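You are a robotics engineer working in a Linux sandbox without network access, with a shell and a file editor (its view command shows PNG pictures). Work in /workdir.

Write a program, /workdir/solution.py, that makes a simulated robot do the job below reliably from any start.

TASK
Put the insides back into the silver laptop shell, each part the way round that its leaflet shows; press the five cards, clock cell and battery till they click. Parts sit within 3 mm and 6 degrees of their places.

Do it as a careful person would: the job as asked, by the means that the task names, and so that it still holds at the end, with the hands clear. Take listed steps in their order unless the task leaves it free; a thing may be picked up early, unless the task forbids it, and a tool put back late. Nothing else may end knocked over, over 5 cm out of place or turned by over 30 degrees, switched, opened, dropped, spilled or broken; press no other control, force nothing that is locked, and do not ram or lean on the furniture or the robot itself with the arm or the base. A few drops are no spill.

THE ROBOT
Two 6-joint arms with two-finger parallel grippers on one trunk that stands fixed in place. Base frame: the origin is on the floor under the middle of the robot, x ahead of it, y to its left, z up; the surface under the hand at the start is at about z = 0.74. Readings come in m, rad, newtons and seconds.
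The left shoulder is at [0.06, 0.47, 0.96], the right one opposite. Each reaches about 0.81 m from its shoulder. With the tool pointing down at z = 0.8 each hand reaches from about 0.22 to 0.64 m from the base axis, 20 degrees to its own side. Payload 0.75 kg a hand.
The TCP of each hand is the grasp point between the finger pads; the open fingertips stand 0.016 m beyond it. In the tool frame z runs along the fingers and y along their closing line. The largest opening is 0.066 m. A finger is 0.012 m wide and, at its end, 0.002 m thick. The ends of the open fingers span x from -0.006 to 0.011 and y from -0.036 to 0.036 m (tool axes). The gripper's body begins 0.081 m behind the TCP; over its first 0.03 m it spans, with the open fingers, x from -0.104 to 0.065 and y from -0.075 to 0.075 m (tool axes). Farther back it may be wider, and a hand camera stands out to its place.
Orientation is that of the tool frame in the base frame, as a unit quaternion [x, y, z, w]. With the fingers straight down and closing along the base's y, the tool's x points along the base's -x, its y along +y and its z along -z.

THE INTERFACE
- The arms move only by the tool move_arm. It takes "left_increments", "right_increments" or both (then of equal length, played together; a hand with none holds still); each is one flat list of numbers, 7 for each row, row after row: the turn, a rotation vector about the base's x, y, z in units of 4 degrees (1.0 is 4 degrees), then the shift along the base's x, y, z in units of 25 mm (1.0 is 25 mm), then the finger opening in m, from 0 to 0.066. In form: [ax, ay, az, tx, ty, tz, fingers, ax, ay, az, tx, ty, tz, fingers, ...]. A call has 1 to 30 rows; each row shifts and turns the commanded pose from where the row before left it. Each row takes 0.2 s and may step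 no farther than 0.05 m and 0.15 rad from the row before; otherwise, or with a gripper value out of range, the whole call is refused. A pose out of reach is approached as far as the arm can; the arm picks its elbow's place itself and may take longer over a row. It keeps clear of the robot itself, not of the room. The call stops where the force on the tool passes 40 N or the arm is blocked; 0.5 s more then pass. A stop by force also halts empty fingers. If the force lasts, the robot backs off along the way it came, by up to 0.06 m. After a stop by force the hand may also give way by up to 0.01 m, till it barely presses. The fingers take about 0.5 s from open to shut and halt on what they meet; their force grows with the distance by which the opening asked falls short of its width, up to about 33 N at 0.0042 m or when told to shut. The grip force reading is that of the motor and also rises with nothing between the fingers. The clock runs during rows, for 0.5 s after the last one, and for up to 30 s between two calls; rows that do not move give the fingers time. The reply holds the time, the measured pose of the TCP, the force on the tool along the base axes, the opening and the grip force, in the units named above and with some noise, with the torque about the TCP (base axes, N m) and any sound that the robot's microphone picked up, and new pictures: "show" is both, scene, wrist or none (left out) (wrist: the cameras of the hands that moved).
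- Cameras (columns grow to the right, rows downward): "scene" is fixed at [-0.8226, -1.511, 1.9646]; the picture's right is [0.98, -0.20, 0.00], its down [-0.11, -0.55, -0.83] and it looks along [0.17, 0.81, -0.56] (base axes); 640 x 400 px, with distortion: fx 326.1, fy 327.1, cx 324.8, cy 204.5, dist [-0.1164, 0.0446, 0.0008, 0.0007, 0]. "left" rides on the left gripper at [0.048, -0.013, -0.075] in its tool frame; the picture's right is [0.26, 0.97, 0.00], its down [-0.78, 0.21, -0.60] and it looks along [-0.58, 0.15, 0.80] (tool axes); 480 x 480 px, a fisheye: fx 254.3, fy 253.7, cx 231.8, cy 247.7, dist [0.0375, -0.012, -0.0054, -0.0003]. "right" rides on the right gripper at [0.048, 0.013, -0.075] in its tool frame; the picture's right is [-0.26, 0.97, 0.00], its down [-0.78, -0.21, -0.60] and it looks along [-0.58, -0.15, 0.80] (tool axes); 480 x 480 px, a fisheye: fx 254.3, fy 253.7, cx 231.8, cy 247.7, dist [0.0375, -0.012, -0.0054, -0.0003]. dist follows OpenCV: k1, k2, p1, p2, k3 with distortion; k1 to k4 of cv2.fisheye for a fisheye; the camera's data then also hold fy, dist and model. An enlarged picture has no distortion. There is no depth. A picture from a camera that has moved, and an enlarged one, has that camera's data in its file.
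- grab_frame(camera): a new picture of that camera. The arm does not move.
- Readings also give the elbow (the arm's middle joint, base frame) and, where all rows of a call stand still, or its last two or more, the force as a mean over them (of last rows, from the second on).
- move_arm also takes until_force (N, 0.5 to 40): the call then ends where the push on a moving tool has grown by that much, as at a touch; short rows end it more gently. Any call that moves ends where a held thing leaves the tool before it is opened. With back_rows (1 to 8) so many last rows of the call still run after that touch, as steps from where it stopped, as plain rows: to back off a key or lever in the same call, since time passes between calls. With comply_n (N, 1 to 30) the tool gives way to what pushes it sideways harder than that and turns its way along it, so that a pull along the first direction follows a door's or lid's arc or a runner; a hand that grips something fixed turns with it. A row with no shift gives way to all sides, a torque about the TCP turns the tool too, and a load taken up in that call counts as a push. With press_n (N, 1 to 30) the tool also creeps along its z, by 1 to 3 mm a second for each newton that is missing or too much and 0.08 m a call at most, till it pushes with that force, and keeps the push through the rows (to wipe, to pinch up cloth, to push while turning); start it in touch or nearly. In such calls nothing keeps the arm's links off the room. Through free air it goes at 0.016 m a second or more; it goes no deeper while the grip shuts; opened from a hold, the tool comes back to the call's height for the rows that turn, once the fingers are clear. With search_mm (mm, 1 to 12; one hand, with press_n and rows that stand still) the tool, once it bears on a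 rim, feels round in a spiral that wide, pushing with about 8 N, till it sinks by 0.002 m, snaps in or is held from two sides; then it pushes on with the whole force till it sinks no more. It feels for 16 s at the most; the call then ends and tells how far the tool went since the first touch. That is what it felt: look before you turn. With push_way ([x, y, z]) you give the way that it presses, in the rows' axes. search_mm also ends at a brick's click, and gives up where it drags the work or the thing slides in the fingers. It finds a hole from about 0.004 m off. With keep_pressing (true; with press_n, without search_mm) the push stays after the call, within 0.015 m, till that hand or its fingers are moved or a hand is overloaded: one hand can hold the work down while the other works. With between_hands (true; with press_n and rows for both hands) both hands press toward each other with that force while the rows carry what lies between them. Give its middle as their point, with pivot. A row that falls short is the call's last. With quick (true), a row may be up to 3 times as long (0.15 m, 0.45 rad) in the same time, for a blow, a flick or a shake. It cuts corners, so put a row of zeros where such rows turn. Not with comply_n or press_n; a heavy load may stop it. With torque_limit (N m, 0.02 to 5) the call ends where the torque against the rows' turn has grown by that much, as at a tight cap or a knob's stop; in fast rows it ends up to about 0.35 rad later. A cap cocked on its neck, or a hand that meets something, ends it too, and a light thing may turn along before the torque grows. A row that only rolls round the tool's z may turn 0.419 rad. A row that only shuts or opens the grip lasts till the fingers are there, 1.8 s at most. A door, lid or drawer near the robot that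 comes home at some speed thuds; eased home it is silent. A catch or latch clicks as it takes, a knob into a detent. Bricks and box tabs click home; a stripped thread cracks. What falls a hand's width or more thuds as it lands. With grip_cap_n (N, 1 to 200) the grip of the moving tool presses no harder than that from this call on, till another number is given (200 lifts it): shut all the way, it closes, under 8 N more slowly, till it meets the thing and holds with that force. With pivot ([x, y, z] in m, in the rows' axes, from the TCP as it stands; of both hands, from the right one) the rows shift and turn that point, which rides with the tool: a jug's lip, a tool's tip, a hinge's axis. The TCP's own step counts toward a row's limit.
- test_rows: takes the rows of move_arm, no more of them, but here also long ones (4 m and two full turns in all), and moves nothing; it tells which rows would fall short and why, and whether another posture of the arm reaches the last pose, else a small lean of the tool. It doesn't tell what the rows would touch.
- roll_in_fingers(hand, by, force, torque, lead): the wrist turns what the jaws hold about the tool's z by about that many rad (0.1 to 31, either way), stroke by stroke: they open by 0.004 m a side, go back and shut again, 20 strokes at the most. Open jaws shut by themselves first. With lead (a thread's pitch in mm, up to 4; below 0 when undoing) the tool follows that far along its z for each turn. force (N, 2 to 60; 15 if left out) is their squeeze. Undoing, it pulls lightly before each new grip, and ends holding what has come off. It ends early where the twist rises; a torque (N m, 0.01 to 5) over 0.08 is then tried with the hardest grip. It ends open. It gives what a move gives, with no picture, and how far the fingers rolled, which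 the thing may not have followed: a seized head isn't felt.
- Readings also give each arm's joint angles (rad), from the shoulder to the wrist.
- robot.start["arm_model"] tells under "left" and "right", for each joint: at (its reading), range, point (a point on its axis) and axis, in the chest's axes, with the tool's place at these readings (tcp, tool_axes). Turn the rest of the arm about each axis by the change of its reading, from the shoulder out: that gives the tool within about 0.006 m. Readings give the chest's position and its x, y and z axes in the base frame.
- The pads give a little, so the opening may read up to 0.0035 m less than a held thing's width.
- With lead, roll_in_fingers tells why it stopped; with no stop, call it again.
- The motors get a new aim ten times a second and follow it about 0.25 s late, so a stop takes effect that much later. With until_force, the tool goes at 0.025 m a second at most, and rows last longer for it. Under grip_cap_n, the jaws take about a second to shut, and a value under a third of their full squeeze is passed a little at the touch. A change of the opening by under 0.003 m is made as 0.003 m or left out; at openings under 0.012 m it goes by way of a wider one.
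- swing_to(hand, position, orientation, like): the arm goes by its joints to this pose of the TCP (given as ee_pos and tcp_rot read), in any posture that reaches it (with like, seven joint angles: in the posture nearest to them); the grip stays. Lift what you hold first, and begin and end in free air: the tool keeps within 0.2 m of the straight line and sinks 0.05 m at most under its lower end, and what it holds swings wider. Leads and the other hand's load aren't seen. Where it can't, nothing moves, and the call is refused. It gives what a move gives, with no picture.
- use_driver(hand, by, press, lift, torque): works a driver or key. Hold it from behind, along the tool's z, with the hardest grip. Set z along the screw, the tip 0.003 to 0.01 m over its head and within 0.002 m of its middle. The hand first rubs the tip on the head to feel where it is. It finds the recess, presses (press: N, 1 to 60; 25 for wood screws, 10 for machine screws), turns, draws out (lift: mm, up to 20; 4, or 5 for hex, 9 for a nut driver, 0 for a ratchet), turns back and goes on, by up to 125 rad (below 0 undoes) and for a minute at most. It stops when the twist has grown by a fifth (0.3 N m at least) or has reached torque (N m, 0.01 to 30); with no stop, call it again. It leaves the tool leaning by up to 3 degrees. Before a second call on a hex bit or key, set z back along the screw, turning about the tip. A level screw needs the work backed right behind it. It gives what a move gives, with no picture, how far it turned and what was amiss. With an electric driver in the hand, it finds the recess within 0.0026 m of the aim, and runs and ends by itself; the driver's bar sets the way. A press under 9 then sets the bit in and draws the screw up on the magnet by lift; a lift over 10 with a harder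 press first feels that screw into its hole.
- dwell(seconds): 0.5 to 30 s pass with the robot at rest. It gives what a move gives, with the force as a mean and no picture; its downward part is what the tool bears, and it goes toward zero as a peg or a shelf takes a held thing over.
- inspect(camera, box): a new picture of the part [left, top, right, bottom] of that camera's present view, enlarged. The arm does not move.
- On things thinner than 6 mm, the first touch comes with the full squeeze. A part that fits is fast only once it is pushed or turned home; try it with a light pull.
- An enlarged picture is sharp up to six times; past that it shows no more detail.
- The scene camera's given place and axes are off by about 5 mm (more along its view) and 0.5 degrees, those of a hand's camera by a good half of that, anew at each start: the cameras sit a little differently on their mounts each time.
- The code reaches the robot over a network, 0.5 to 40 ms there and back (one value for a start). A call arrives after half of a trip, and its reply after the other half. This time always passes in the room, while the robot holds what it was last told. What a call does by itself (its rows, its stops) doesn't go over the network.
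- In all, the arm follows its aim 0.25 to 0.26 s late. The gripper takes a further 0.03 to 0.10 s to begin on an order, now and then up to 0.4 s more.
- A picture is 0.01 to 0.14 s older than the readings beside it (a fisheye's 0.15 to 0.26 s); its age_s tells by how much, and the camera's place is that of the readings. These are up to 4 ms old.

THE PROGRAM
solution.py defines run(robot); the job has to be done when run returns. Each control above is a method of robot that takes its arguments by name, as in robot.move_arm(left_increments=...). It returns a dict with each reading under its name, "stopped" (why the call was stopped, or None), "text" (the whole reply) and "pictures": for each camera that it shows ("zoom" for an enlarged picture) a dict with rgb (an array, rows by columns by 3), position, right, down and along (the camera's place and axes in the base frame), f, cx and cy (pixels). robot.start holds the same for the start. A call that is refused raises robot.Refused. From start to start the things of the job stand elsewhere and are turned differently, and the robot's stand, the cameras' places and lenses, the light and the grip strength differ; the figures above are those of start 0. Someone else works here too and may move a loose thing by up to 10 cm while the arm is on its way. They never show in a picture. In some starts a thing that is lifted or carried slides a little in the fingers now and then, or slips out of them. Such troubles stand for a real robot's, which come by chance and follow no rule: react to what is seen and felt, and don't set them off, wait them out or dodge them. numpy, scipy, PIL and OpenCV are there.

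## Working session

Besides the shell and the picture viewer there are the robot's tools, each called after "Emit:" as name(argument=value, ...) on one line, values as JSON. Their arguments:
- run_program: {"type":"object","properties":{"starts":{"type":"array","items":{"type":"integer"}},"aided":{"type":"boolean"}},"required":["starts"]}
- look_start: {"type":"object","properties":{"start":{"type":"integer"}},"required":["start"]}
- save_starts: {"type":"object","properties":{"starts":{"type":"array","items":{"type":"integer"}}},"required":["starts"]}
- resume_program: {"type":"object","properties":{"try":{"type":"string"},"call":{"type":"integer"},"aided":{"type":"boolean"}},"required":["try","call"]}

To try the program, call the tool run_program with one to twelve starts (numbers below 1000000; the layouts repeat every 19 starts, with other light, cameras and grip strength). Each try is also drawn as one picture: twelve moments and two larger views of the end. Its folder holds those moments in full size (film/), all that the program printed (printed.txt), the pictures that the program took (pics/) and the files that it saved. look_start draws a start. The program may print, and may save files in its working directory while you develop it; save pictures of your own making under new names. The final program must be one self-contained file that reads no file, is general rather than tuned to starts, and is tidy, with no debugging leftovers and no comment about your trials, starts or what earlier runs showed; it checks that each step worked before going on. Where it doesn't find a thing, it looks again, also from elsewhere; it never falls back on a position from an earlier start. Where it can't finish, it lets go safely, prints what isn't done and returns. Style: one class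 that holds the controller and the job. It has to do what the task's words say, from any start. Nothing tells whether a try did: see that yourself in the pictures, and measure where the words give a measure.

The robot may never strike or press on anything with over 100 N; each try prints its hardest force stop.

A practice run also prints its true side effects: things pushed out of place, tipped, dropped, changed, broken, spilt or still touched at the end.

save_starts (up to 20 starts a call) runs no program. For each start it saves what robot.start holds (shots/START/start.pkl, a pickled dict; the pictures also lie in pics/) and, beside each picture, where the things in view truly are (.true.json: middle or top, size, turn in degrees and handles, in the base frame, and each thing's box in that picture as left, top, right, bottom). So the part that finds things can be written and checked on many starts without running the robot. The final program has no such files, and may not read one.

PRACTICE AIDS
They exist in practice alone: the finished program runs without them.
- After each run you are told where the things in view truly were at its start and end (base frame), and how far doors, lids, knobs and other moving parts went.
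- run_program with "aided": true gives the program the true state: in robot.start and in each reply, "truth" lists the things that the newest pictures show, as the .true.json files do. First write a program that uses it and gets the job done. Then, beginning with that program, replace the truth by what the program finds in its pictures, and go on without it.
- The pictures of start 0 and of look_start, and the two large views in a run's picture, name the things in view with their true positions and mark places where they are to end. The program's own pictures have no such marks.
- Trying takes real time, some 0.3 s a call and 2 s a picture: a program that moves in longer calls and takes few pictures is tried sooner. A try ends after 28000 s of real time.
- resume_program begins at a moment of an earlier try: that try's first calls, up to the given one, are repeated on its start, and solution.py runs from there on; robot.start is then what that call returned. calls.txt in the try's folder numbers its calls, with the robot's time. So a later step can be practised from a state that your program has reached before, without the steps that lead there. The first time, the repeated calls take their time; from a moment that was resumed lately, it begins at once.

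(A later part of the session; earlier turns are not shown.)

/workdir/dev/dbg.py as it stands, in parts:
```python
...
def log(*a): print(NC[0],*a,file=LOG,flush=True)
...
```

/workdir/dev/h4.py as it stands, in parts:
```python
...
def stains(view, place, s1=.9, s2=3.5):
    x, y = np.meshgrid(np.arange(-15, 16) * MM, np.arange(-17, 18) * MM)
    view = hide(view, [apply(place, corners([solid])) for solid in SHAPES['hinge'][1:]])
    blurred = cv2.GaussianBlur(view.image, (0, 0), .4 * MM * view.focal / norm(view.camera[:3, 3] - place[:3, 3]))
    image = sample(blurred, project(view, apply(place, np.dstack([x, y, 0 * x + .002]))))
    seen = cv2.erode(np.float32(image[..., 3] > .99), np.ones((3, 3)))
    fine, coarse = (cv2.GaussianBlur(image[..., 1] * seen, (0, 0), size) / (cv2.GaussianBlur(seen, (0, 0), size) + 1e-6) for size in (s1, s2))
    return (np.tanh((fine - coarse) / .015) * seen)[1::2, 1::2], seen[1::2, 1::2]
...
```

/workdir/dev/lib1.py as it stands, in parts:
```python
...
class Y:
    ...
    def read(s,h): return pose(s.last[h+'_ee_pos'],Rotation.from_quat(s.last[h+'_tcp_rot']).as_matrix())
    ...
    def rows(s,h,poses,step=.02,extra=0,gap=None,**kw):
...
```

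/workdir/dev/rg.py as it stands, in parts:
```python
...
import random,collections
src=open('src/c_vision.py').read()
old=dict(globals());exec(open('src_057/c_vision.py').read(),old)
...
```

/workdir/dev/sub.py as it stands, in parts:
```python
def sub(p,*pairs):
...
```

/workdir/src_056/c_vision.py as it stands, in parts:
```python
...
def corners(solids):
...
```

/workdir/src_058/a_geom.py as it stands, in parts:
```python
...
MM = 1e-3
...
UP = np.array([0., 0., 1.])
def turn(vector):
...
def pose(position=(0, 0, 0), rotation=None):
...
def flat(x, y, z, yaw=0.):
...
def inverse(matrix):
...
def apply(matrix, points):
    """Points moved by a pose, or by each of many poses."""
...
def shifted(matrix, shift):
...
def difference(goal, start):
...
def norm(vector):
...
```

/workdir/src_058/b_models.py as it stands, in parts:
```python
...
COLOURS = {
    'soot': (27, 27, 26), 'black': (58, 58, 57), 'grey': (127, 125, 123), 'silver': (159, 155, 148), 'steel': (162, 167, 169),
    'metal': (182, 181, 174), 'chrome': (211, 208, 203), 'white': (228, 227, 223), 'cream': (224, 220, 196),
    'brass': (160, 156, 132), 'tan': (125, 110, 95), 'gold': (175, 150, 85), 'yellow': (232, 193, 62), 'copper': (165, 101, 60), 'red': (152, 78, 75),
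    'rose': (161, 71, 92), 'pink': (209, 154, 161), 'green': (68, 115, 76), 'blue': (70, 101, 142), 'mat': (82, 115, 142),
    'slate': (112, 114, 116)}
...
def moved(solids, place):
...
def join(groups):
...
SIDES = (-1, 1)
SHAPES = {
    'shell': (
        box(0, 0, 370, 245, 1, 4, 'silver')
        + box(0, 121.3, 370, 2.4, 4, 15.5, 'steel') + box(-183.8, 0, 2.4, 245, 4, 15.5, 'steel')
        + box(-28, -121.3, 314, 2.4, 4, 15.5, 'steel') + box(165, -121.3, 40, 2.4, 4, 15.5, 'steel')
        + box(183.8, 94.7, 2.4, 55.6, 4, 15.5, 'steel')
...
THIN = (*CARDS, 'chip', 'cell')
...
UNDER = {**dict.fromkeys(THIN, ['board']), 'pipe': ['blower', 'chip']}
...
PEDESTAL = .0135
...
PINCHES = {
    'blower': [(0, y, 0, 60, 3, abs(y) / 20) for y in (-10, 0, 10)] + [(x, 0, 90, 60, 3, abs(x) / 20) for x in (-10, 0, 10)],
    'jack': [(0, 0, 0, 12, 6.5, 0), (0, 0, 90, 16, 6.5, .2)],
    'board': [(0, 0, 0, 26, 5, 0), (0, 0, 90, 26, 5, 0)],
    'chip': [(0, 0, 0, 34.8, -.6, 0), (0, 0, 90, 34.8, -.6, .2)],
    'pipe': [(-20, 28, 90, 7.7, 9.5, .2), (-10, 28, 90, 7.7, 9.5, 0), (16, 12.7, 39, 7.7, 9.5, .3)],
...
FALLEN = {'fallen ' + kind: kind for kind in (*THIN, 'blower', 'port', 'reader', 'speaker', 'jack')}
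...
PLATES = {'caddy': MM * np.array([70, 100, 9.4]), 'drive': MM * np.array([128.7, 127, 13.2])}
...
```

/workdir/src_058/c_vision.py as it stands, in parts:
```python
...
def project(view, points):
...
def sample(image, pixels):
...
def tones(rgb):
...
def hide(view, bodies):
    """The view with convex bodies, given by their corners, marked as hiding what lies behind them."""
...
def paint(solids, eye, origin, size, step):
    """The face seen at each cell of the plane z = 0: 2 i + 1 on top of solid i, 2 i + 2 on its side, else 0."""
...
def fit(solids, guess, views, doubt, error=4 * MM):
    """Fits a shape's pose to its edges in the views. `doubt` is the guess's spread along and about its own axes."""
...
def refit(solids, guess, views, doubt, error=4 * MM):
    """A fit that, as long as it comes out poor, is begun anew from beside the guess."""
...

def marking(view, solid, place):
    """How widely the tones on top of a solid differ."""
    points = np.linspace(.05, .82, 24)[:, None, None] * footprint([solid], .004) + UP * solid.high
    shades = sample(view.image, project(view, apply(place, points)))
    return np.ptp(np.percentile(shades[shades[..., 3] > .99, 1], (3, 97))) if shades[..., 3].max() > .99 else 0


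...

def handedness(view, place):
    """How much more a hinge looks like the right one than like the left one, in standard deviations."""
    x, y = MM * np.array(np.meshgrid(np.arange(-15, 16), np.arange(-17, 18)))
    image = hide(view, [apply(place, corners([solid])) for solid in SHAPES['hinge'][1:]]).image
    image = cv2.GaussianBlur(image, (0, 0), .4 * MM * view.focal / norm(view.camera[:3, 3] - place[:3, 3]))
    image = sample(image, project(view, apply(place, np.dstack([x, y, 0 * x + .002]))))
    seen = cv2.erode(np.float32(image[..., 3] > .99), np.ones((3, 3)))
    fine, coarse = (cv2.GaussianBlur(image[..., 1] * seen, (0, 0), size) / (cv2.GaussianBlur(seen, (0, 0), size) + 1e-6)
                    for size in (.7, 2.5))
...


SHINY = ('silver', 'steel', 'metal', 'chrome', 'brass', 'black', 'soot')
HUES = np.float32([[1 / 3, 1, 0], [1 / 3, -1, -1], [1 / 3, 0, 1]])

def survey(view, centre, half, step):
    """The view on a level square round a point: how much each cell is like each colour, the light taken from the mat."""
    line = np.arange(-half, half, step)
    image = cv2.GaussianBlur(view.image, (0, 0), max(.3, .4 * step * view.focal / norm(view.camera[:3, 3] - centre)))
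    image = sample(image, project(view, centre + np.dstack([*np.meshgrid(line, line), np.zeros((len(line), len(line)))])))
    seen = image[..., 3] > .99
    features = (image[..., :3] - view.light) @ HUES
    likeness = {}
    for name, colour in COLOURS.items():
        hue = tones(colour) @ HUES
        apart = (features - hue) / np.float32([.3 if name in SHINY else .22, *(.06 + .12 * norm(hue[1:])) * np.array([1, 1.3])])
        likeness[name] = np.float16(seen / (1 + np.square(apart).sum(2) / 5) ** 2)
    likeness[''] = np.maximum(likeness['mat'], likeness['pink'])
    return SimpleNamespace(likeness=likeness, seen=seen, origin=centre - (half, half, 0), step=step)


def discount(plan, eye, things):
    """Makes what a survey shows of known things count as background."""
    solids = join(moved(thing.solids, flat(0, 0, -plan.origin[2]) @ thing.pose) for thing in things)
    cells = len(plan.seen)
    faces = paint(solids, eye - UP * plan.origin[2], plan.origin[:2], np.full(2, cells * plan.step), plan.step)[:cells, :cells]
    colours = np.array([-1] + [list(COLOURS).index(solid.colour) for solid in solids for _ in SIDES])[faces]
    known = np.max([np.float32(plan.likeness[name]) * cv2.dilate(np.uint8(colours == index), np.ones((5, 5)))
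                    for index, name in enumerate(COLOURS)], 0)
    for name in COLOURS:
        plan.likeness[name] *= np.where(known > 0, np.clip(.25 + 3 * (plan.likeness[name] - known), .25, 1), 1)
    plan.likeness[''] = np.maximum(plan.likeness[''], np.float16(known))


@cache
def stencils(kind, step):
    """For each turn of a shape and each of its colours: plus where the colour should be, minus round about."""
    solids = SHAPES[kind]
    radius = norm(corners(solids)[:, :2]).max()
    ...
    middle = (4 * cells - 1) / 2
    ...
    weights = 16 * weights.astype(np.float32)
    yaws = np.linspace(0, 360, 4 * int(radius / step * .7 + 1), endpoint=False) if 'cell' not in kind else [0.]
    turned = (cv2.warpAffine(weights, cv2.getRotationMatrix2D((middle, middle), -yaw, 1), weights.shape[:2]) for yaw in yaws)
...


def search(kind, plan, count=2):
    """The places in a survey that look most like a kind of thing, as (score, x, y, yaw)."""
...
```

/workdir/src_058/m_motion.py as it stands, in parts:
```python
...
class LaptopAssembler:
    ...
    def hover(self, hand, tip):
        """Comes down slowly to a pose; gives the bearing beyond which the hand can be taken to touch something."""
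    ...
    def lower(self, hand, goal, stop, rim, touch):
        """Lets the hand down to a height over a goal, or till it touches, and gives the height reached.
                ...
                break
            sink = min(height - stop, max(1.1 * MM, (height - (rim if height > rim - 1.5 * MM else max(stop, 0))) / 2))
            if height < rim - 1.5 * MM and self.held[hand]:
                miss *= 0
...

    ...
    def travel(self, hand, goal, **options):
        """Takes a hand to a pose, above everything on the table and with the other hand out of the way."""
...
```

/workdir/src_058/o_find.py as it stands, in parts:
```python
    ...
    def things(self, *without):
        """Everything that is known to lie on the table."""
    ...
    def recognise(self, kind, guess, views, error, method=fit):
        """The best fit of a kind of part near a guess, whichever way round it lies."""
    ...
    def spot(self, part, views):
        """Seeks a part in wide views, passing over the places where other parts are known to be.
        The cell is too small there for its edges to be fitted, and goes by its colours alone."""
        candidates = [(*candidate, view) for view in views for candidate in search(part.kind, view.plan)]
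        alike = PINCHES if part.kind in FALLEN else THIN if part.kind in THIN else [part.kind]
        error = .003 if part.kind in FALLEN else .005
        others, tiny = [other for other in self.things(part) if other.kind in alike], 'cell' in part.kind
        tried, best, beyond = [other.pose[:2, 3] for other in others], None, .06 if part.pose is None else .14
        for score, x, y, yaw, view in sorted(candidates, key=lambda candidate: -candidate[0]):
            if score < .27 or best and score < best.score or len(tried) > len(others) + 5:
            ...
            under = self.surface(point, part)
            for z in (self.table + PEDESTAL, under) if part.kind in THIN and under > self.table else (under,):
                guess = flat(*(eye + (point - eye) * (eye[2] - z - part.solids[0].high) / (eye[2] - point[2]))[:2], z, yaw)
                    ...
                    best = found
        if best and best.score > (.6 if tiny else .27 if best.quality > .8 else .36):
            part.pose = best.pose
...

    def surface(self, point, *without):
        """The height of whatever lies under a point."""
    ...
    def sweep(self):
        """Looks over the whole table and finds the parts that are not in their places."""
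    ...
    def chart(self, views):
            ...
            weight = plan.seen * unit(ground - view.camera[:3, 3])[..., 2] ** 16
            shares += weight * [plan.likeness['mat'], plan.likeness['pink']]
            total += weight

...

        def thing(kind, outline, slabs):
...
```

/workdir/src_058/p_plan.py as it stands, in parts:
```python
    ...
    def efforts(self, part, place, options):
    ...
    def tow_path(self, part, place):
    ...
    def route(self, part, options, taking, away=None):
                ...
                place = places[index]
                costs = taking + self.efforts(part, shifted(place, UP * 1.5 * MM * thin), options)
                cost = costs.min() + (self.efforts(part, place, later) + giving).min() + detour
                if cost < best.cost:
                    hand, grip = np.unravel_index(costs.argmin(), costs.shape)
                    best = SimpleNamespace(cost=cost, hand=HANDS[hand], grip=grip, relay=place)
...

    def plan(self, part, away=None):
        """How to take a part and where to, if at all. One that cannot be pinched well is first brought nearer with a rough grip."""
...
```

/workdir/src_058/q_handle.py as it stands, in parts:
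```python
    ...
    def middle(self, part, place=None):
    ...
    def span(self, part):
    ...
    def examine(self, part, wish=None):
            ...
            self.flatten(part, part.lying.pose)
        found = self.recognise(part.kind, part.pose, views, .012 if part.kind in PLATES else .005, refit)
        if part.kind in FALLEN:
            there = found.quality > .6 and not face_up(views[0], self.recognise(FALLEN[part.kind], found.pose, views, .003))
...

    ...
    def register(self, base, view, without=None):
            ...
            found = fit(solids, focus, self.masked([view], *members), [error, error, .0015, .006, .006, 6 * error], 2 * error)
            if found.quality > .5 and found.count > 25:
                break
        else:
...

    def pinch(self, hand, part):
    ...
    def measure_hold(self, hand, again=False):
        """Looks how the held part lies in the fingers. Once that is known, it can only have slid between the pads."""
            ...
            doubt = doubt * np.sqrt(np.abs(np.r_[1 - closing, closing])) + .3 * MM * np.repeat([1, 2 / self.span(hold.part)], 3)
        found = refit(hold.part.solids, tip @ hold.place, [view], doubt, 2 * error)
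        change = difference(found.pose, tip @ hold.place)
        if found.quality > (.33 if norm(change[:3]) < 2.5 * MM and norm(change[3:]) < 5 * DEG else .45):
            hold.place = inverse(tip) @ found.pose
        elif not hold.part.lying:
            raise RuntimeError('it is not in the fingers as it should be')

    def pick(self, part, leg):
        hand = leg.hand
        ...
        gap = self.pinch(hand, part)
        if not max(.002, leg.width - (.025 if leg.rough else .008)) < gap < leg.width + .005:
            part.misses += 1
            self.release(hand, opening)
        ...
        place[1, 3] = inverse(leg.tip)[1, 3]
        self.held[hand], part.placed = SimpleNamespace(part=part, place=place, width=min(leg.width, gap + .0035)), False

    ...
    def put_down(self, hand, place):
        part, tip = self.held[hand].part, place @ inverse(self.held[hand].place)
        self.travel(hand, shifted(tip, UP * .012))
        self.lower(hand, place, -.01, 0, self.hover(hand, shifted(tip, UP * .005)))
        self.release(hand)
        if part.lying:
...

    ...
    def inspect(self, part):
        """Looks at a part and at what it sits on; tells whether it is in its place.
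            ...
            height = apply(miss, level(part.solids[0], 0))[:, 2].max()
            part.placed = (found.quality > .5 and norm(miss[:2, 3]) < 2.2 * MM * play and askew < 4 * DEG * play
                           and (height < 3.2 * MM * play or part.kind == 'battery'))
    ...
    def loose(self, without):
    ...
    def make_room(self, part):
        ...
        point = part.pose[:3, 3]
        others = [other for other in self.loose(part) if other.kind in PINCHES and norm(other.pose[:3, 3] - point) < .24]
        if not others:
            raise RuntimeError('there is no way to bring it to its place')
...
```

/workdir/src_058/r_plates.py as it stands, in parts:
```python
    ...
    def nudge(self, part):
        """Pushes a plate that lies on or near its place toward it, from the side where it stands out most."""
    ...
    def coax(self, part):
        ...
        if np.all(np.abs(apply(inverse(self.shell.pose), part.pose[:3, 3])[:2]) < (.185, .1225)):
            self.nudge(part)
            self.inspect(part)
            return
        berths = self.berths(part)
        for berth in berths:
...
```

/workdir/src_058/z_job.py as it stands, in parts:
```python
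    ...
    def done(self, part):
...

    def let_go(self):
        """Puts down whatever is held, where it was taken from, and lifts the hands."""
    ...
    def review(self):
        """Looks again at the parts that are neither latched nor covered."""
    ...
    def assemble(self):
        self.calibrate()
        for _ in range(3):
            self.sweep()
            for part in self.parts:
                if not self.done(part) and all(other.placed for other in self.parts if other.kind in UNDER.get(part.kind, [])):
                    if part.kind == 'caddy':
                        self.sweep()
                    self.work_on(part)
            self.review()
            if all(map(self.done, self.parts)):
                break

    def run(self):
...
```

View /tmp/a.png

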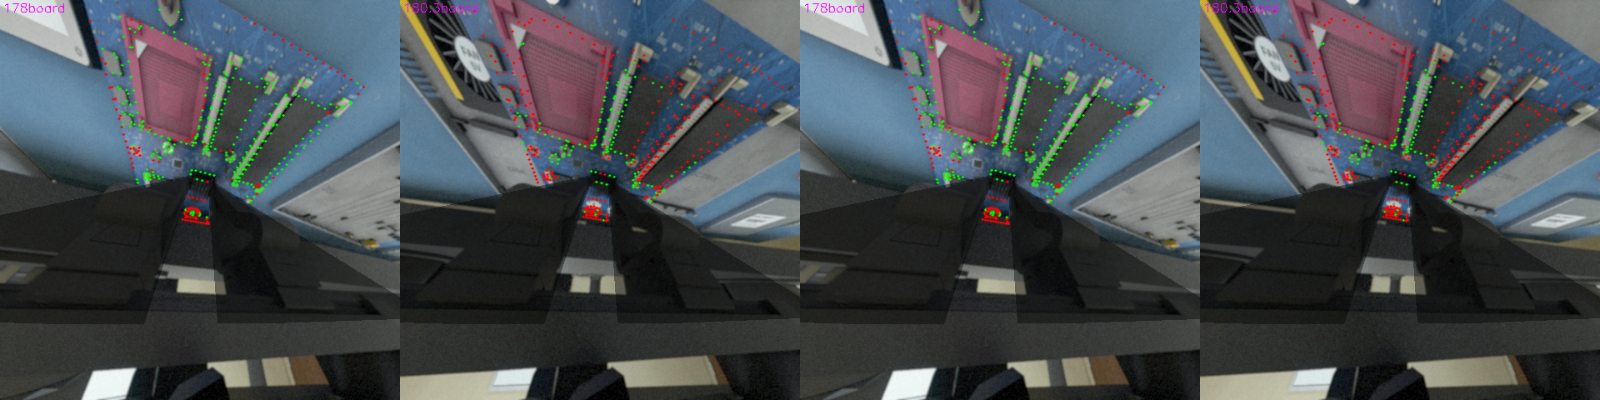

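```bash
cd /workdir; cat dev/sub.py; cat > /tmp/e1.py <<'E'
exec(open('dev/sub.py').read())
s=open('src/c_vision.py').read()
def between(s,a,b): return s[s.index(a):s.index(b)]
s=s.replace(between(s,'def marking(','def handedness('),'''def rectified(view, place, xs, ys):
    """The view on a grid in a plane."""
    scale = view.focal / norm(view.camera[:3, 3] - place[:3, 3])
    image = cv2.GaussianBlur(view.image, (0, 0), max(.3, .45 * (xs[1] - xs[0]) * scale))
    return sample(image, project(view, apply(place, np.dstack([*np.meshgrid(xs, ys), np.zeros((len(ys), len(xs)))]))))


def marking(view, solid, place):
    """How sharply the tones on top of a solid change."""
    xs, ys = (np.arange(-.8 * half, .8 * half, .25 * MM) for half in solid.outline.max(0))
    image = rectified(view, place @ flat(0, 0, solid.high), xs, ys)
    seen = (cv2.erode(image[..., 3], np.ones((9, 9))) > .99) & (np.hypot(*np.meshgrid(xs / xs[0], ys / ys[0])) < 1)
    return np.percentile(np.abs(image[..., 1] - cv2.GaussianBlur(image[..., 1], (0, 0), 3))[seen], 98) if seen.any() else 0


def face_up(view, found):
    return found.quality > .55 and marking(view, SHAPES[found.kind][0], found.pose) > (.04 if found.kind == 'cell' else .12)


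''')
s=s.replace(between(s,'    x, y = MM * np.array(np.meshgrid(np.arange(-15, 16)','    seen = cv2.erode(np.float32('),'''    view = hide(view, [apply(place, corners([solid])) for solid in SHAPES['hinge'][1:]])
    image = rectified(view, place @ flat(0, 0, .002), MM * np.arange(-15, 16), MM * np.arange(-17, 18))
''')
s=s.replace(between(s,'def survey(','@cache\ndef stencils'),'''def survey(view, centre, half, step):
    """The hues on a level square round a point, the light taken from the mat."""
    image = rectified(view, pose(centre), *[np.arange(-half, half, step)] * 2)
    return SimpleNamespace(hues=np.float16(np.moveaxis((image[..., :3] - view.light) @ HUES, 2, 0), order='C'), seen=image[..., 3] > .99,
                           known=np.zeros(image.shape[:2], np.float16), origin=centre - (half, half, 0), step=step)


def likeness(plan, name):
    """How much each cell of a survey is like a colour or, without a name, like the background."""
    known = np.float32(plan.known)
    if not name:
        return np.max([likeness(plan, 'mat'), likeness(plan, 'pink'), known], 0)
    hue = tones(COLOURS[name]) @ HUES
    spread = np.float32([.3 if name in SHINY else .22, *(.06 + .12 * norm(hue[1:])) * np.array([1, 1.3])])
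    like = plan.seen / (1 + np.square((plan.hues - hue[:, None, None]) / spread[:, None, None]).sum(0) / 5) ** 2
    return np.where(known > 0, like * np.clip(.25 + 3 * (like - known), .25, 1), like)


def discount(plan, eye, things):
    """Makes what a survey shows of known things count as background."""
    solids = join(moved(thing.solids, flat(0, 0, -plan.origin[2]) @ thing.pose) for thing in things)
    cells = len(plan.seen)
    faces = paint(solids, eye - UP * plan.origin[2], plan.origin[:2], np.full(2, cells * plan.step), plan.step)[:cells, :cells]
    colours = np.array([-1] + [list(COLOURS).index(solid.colour) for solid in solids for _ in SIDES])[faces]
    for index, name in enumerate(COLOURS):
        if index in colours:
            like = likeness(SimpleNamespace(hues=plan.hues, seen=plan.seen, known=0), name)
            plan.known = np.maximum(plan.known, np.float16(like * cv2.dilate(np.uint8(colours == index), np.ones((5, 5)))))


''')
s=s[:s.index('def search(')]+'''def summits(scores, count, radius):
    """The highest scores that lie apart from each other, with their columns and rows."""
    for _ in range(count):
        row, column = np.unravel_index(scores.argmax(), scores.shape)
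        yield scores[row, column], column, row
        cv2.circle(scores, (int(column), int(row)), int(radius), -1, -1)


def search(kind, plan, count=2):
    """The places in a survey that look most like a kind of thing, as (score, x, y, yaw)."""
    radius = norm(corners(SHAPES[kind])[:, :2]).max()
    shrink = max(1, int(np.sqrt(radius * .7 * MM) / 2.2 / plan.step + .5))
    step = plan.step * shrink
    names, shares, yaws, turned = stencils(kind, round(step, 5))
    size = len(plan.seen) // shrink
    layers = [likeness(plan, name)[:size * shrink, :size * shrink] for name in names]
    layers = [np.pad(cv2.resize(layer, (size, size), interpolation=cv2.INTER_AREA), len(turned[0][0]) // 2) for layer in layers]
    scores = np.float32([sum(share * np.log(.08 + np.maximum(cv2.matchTemplate(layer, stencil, cv2.TM_CCORR), 0))
                             for layer, stencil, share in zip(layers, stencil_set, shares)) for stencil_set in turned])
    return [(score, *plan.origin[:2] + np.array([column, row]) * step + (step - plan.step) / 2, yaws[scores[:, row, column].argmax()])
            for score, column, row in summits(np.exp(scores.max(0)), count, .7 * radius / step)]


def circles(view, centre, half, count=2):
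    """The same for the cell, which mirrors the room and is known by its round outline alone."""
    step = .7 * MM
    line = np.arange(-half, half, step)
    image = rectified(view, pose(centre), line, line)
    dx, dy = (np.int16(100 * cv2.Sobel(image[..., :3].mean(2), -1, *order)) for order in ((1, 0), (0, 1)))
    lines = (cv2.Canny(dx, dy, 10, 20, L2gradient=True) > 0) & (cv2.erode(image[..., 3], np.ones((5, 5))) > .99)
    y, x = np.mgrid[-18:19, -18:19] * step
    ring = np.clip(2 - np.abs(np.hypot(x, y) - .01) / (.65 * MM), 0, 1) / 100
    scores = sum(cv2.filter2D(np.float32(lines * wave(2 * np.arctan2(dy, dx))), -1, ring * wave(2 * np.arctan2(y, x)))
                 for wave in (np.cos, np.sin))
    return [(score, centre[0] + line[column], centre[1] + line[row], 0.) for score, column, row in summits(scores, count, 12)]
'''
s=s.replace(", endpoint=False) if 'cell' not in kind else [0.]",", endpoint=False)")
open('src/c_vision.py','w').write(s)
sub('src/o_find.py',
'''        """Seeks a part in wide views, passing over the places where other parts are known to be.
        The cell is too small there for its edges to be fitted, and goes by its colours alone."""
        candidates = [(*candidate, view) for view in views for candidate in search(part.kind, view.plan)]
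        alike = PINCHES if part.kind in FALLEN else THIN if part.kind in THIN else [part.kind]
        error = .003 if part.kind in FALLEN else .005
        others, tiny = [other for other in self.things(part) if other.kind in alike], 'cell' in part.kind
''','''        """Seeks a part in wide views, passing over the places where other parts are known to be.
        The cell is too small there for its pose to be fitted."""
        tiny, error = 'cell' in part.kind, .003 if part.kind in FALLEN else .005
        candidates = [(*candidate, view) for view in views
                      for candidate in (circles(view, view.point, view.size / 2) if tiny else search(part.kind, view.plan))]
        alike = ['blower'] if tiny else PINCHES if part.kind in FALLEN else THIN if part.kind in THIN else [part.kind]
        others = [other for other in self.things(part) if other.kind in alike]
''',
'''            for z in (self.table + PEDESTAL, under) if part.kind in THIN and under > self.table else (under,):''',
'''            padded = part.kind in THIN and under > self.surface(point, part, *self.clutter)
            for z in (self.table + PEDESTAL, under) if padded else (under,):''',
'(.6 if tiny else','(.7 if tiny else',
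"[plan.likeness['mat'], plan.likeness['pink']]","[likeness(plan, 'mat'), likeness(plan, 'pink')]")
sub('src/q_handle.py',
'''        found = self.recognise(part.kind, part.pose, views, .012 if part.kind in PLATES else .005, refit)
''','''        if 'cell' in part.kind:
            (score, *centre, _), = circles(views[0], self.middle(part), .03, 1)
            if score < .65:
                return None
            part.pose = flat(*centre, part.pose[2, 3])
        found = self.recognise(part.kind, part.pose, views, .012 if part.kind in PLATES else .005, refit)
''',
'''            if found.quality > .5 and found.count > 25:
''','''            if found.count > 25 and found.quality > (.4 if found.count > 150 and error < 3 * MM else .5):
''',
'''        found = refit(hold.part.solids, tip @ hold.place, [view], doubt, 2 * error)
        change = difference(found.pose, tip @ hold.place)
''','''        found = refit(hold.part.solids, tip @ hold.place, [view], doubt, 2 * error)
        score = 1.2 * found.quality * found.count
        for tilt in (.1, -.1, .2, -.2) if found.quality < .7 else ():
            turned = fit(hold.part.solids, tip @ pose(UP * 2 * MM, turn([0, tilt, 0])) @ hold.place, [view], doubt, 2 * error)
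            if turned.quality * turned.count > score:
                found, score = turned, turned.quality * turned.count
        change = difference(found.pose, tip @ hold.place)
''',
'''        if not max(.002, leg.width - (.025 if leg.rough else .008)) < gap < leg.width + .005:
''','''        least = min(pinch[3] for pinch in PINCHES[part.kind]) * MM if leg.rough else leg.width
        if not max(.002, least - .008) < gap < leg.width + .005:
''',
'''SimpleNamespace(part=part, place=place, width=min(leg.width, gap + .0035)), False''',
'''SimpleNamespace(part=part, place=place, width=min(leg.width, gap + .0035), seen=False), False''',
'''            hold.place = inverse(tip) @ found.pose
''','''            hold.place, hold.seen = inverse(tip) @ found.pose, True
''',
'''        part, tip = self.held[hand].part, place @ inverse(self.held[hand].place)
        self.travel(hand, shifted(tip, UP * .012))
        self.lower(hand, place, -.01, 0, self.hover(hand, shifted(tip, UP * .005)))
''','''        hold, height = self.held[hand], .016
        part = hold.part
        self.travel(hand, shifted(place @ inverse(hold.place), UP * .026), wait=3)
        with suppress(RuntimeError):
            if hold.seen:
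                self.measure_hold(hand, again=True)
                height = .005
        self.lower(hand, place, -.01, 0, self.hover(hand, shifted(place @ inverse(hold.place), UP * height)))
''',
'''            part.placed = (found.quality > .5 and''','''            part.placed = (found.quality > .6 and''',
'''        others = [other for other in self.loose(part) if other.kind in PINCHES and norm(other.pose[:3, 3] - point) < .24]
''','''        others = [other for other in self.loose(part) if other.kind in PINCHES and norm(other.pose[:3, 3] - point) < .21 + self.span(part) / 2]
''')
sub('src/m_motion.py',
'''sink = min(height - stop, max(1.1 * MM, (height - (rim if height > rim - 1.5 * MM else max(stop, 0))) / 2))''',
'''sink = min(height - stop, max(1.1 * MM, (height - (rim if height > rim - 1.5 * MM else max(stop, 0))) / 2))
            sink = min(sink, 3 * MM) if self.held[hand] else sink''')
sub('src/p_plan.py',
'''                costs = taking + self.efforts(part, shifted(place, UP * 1.5 * MM * thin), options)
''','''                costs = taking + self.efforts(part, shifted(place, UP * 1.5 * MM * thin), options)
                for midway in self.tow_path(part, place) if towed else ():
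                    costs = costs + self.efforts(part, midway, options) / 100
''')
sub('src/r_plates.py',
'''            self.nudge(part)
            self.inspect(part)
            return
''','''            if part.misses > 2:
                raise RuntimeError('it is stuck short of its place')
            before = inverse(self.shell.pose) @ part.pose
            self.nudge(part)
            self.inspect(part)
            part.misses = part.misses + 1 if norm((inverse(self.shell.pose) @ part.pose - before)[:3, 3]) < MM else 0
            return
''')
sub('src/z_job.py',
'''        for _ in range(3):
            self.sweep()
            for part in self.parts:
                if not self.done(part) and all(other.placed for other in self.parts if other.kind in UNDER.get(part.kind, [])):
''','''        for last in (False, False, True):
            self.sweep()
            for part in self.parts:
                if not self.done(part) and self.due(part, last):
''',
'''    def let_go(self):''','''    def due(self, part, last):
        """Whether the parts that go under one are in. The tall hinges wait for all others, except in the last round."""
        if part.kind == 'hinge':
            return last or all(self.done(other) for other in self.parts if other.kind != 'hinge')
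        return all(other.placed for other in self.parts if other.kind in UNDER.get(part.kind, []))

    def let_go(self):''',
'''            self.review()
            if all(map(self.done, self.parts)):
                break
''','''            if all(self.due(part, last) for part in self.parts):
                self.review()
            if all(map(self.done, self.parts)):
                break
''',
'''                    if part.kind == 'caddy':
                        self.sweep()
''','''                    if part.kind == 'caddy':
                        self.sweep()
                    if part.kind == 'hinge' and not any(other.placed for other in self.parts if other.kind == 'hinge'):
                        self.review()
''')
E
python3 /tmp/e1.py; sed -n '/def assemble/,/def run/p' src/z_job.py
```

```text
def sub(p,*pairs):
    s=open(p).read()
    for a,b in zip(pairs[::2],pairs[1::2]):
        assert a in s,(p,a)
        s=s.replace(a,b)
    open(p,'w').write(s)
    def assemble(self):
        self.calibrate()
        for last in (False, False, True):
            self.sweep()
            for part in self.parts:
                if not self.done(part) and self.due(part, last):
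                    if part.kind == 'caddy':
                        self.sweep()
                    if part.kind == 'hinge' and not any(other.placed for other in self.parts if other.kind == 'hinge'):
                        self.review()
                    self.work_on(part)
            if all(self.due(part, last) for part in self.parts):
                self.review()
            if all(map(self.done, self.parts)):
                break

    def run(self):
```

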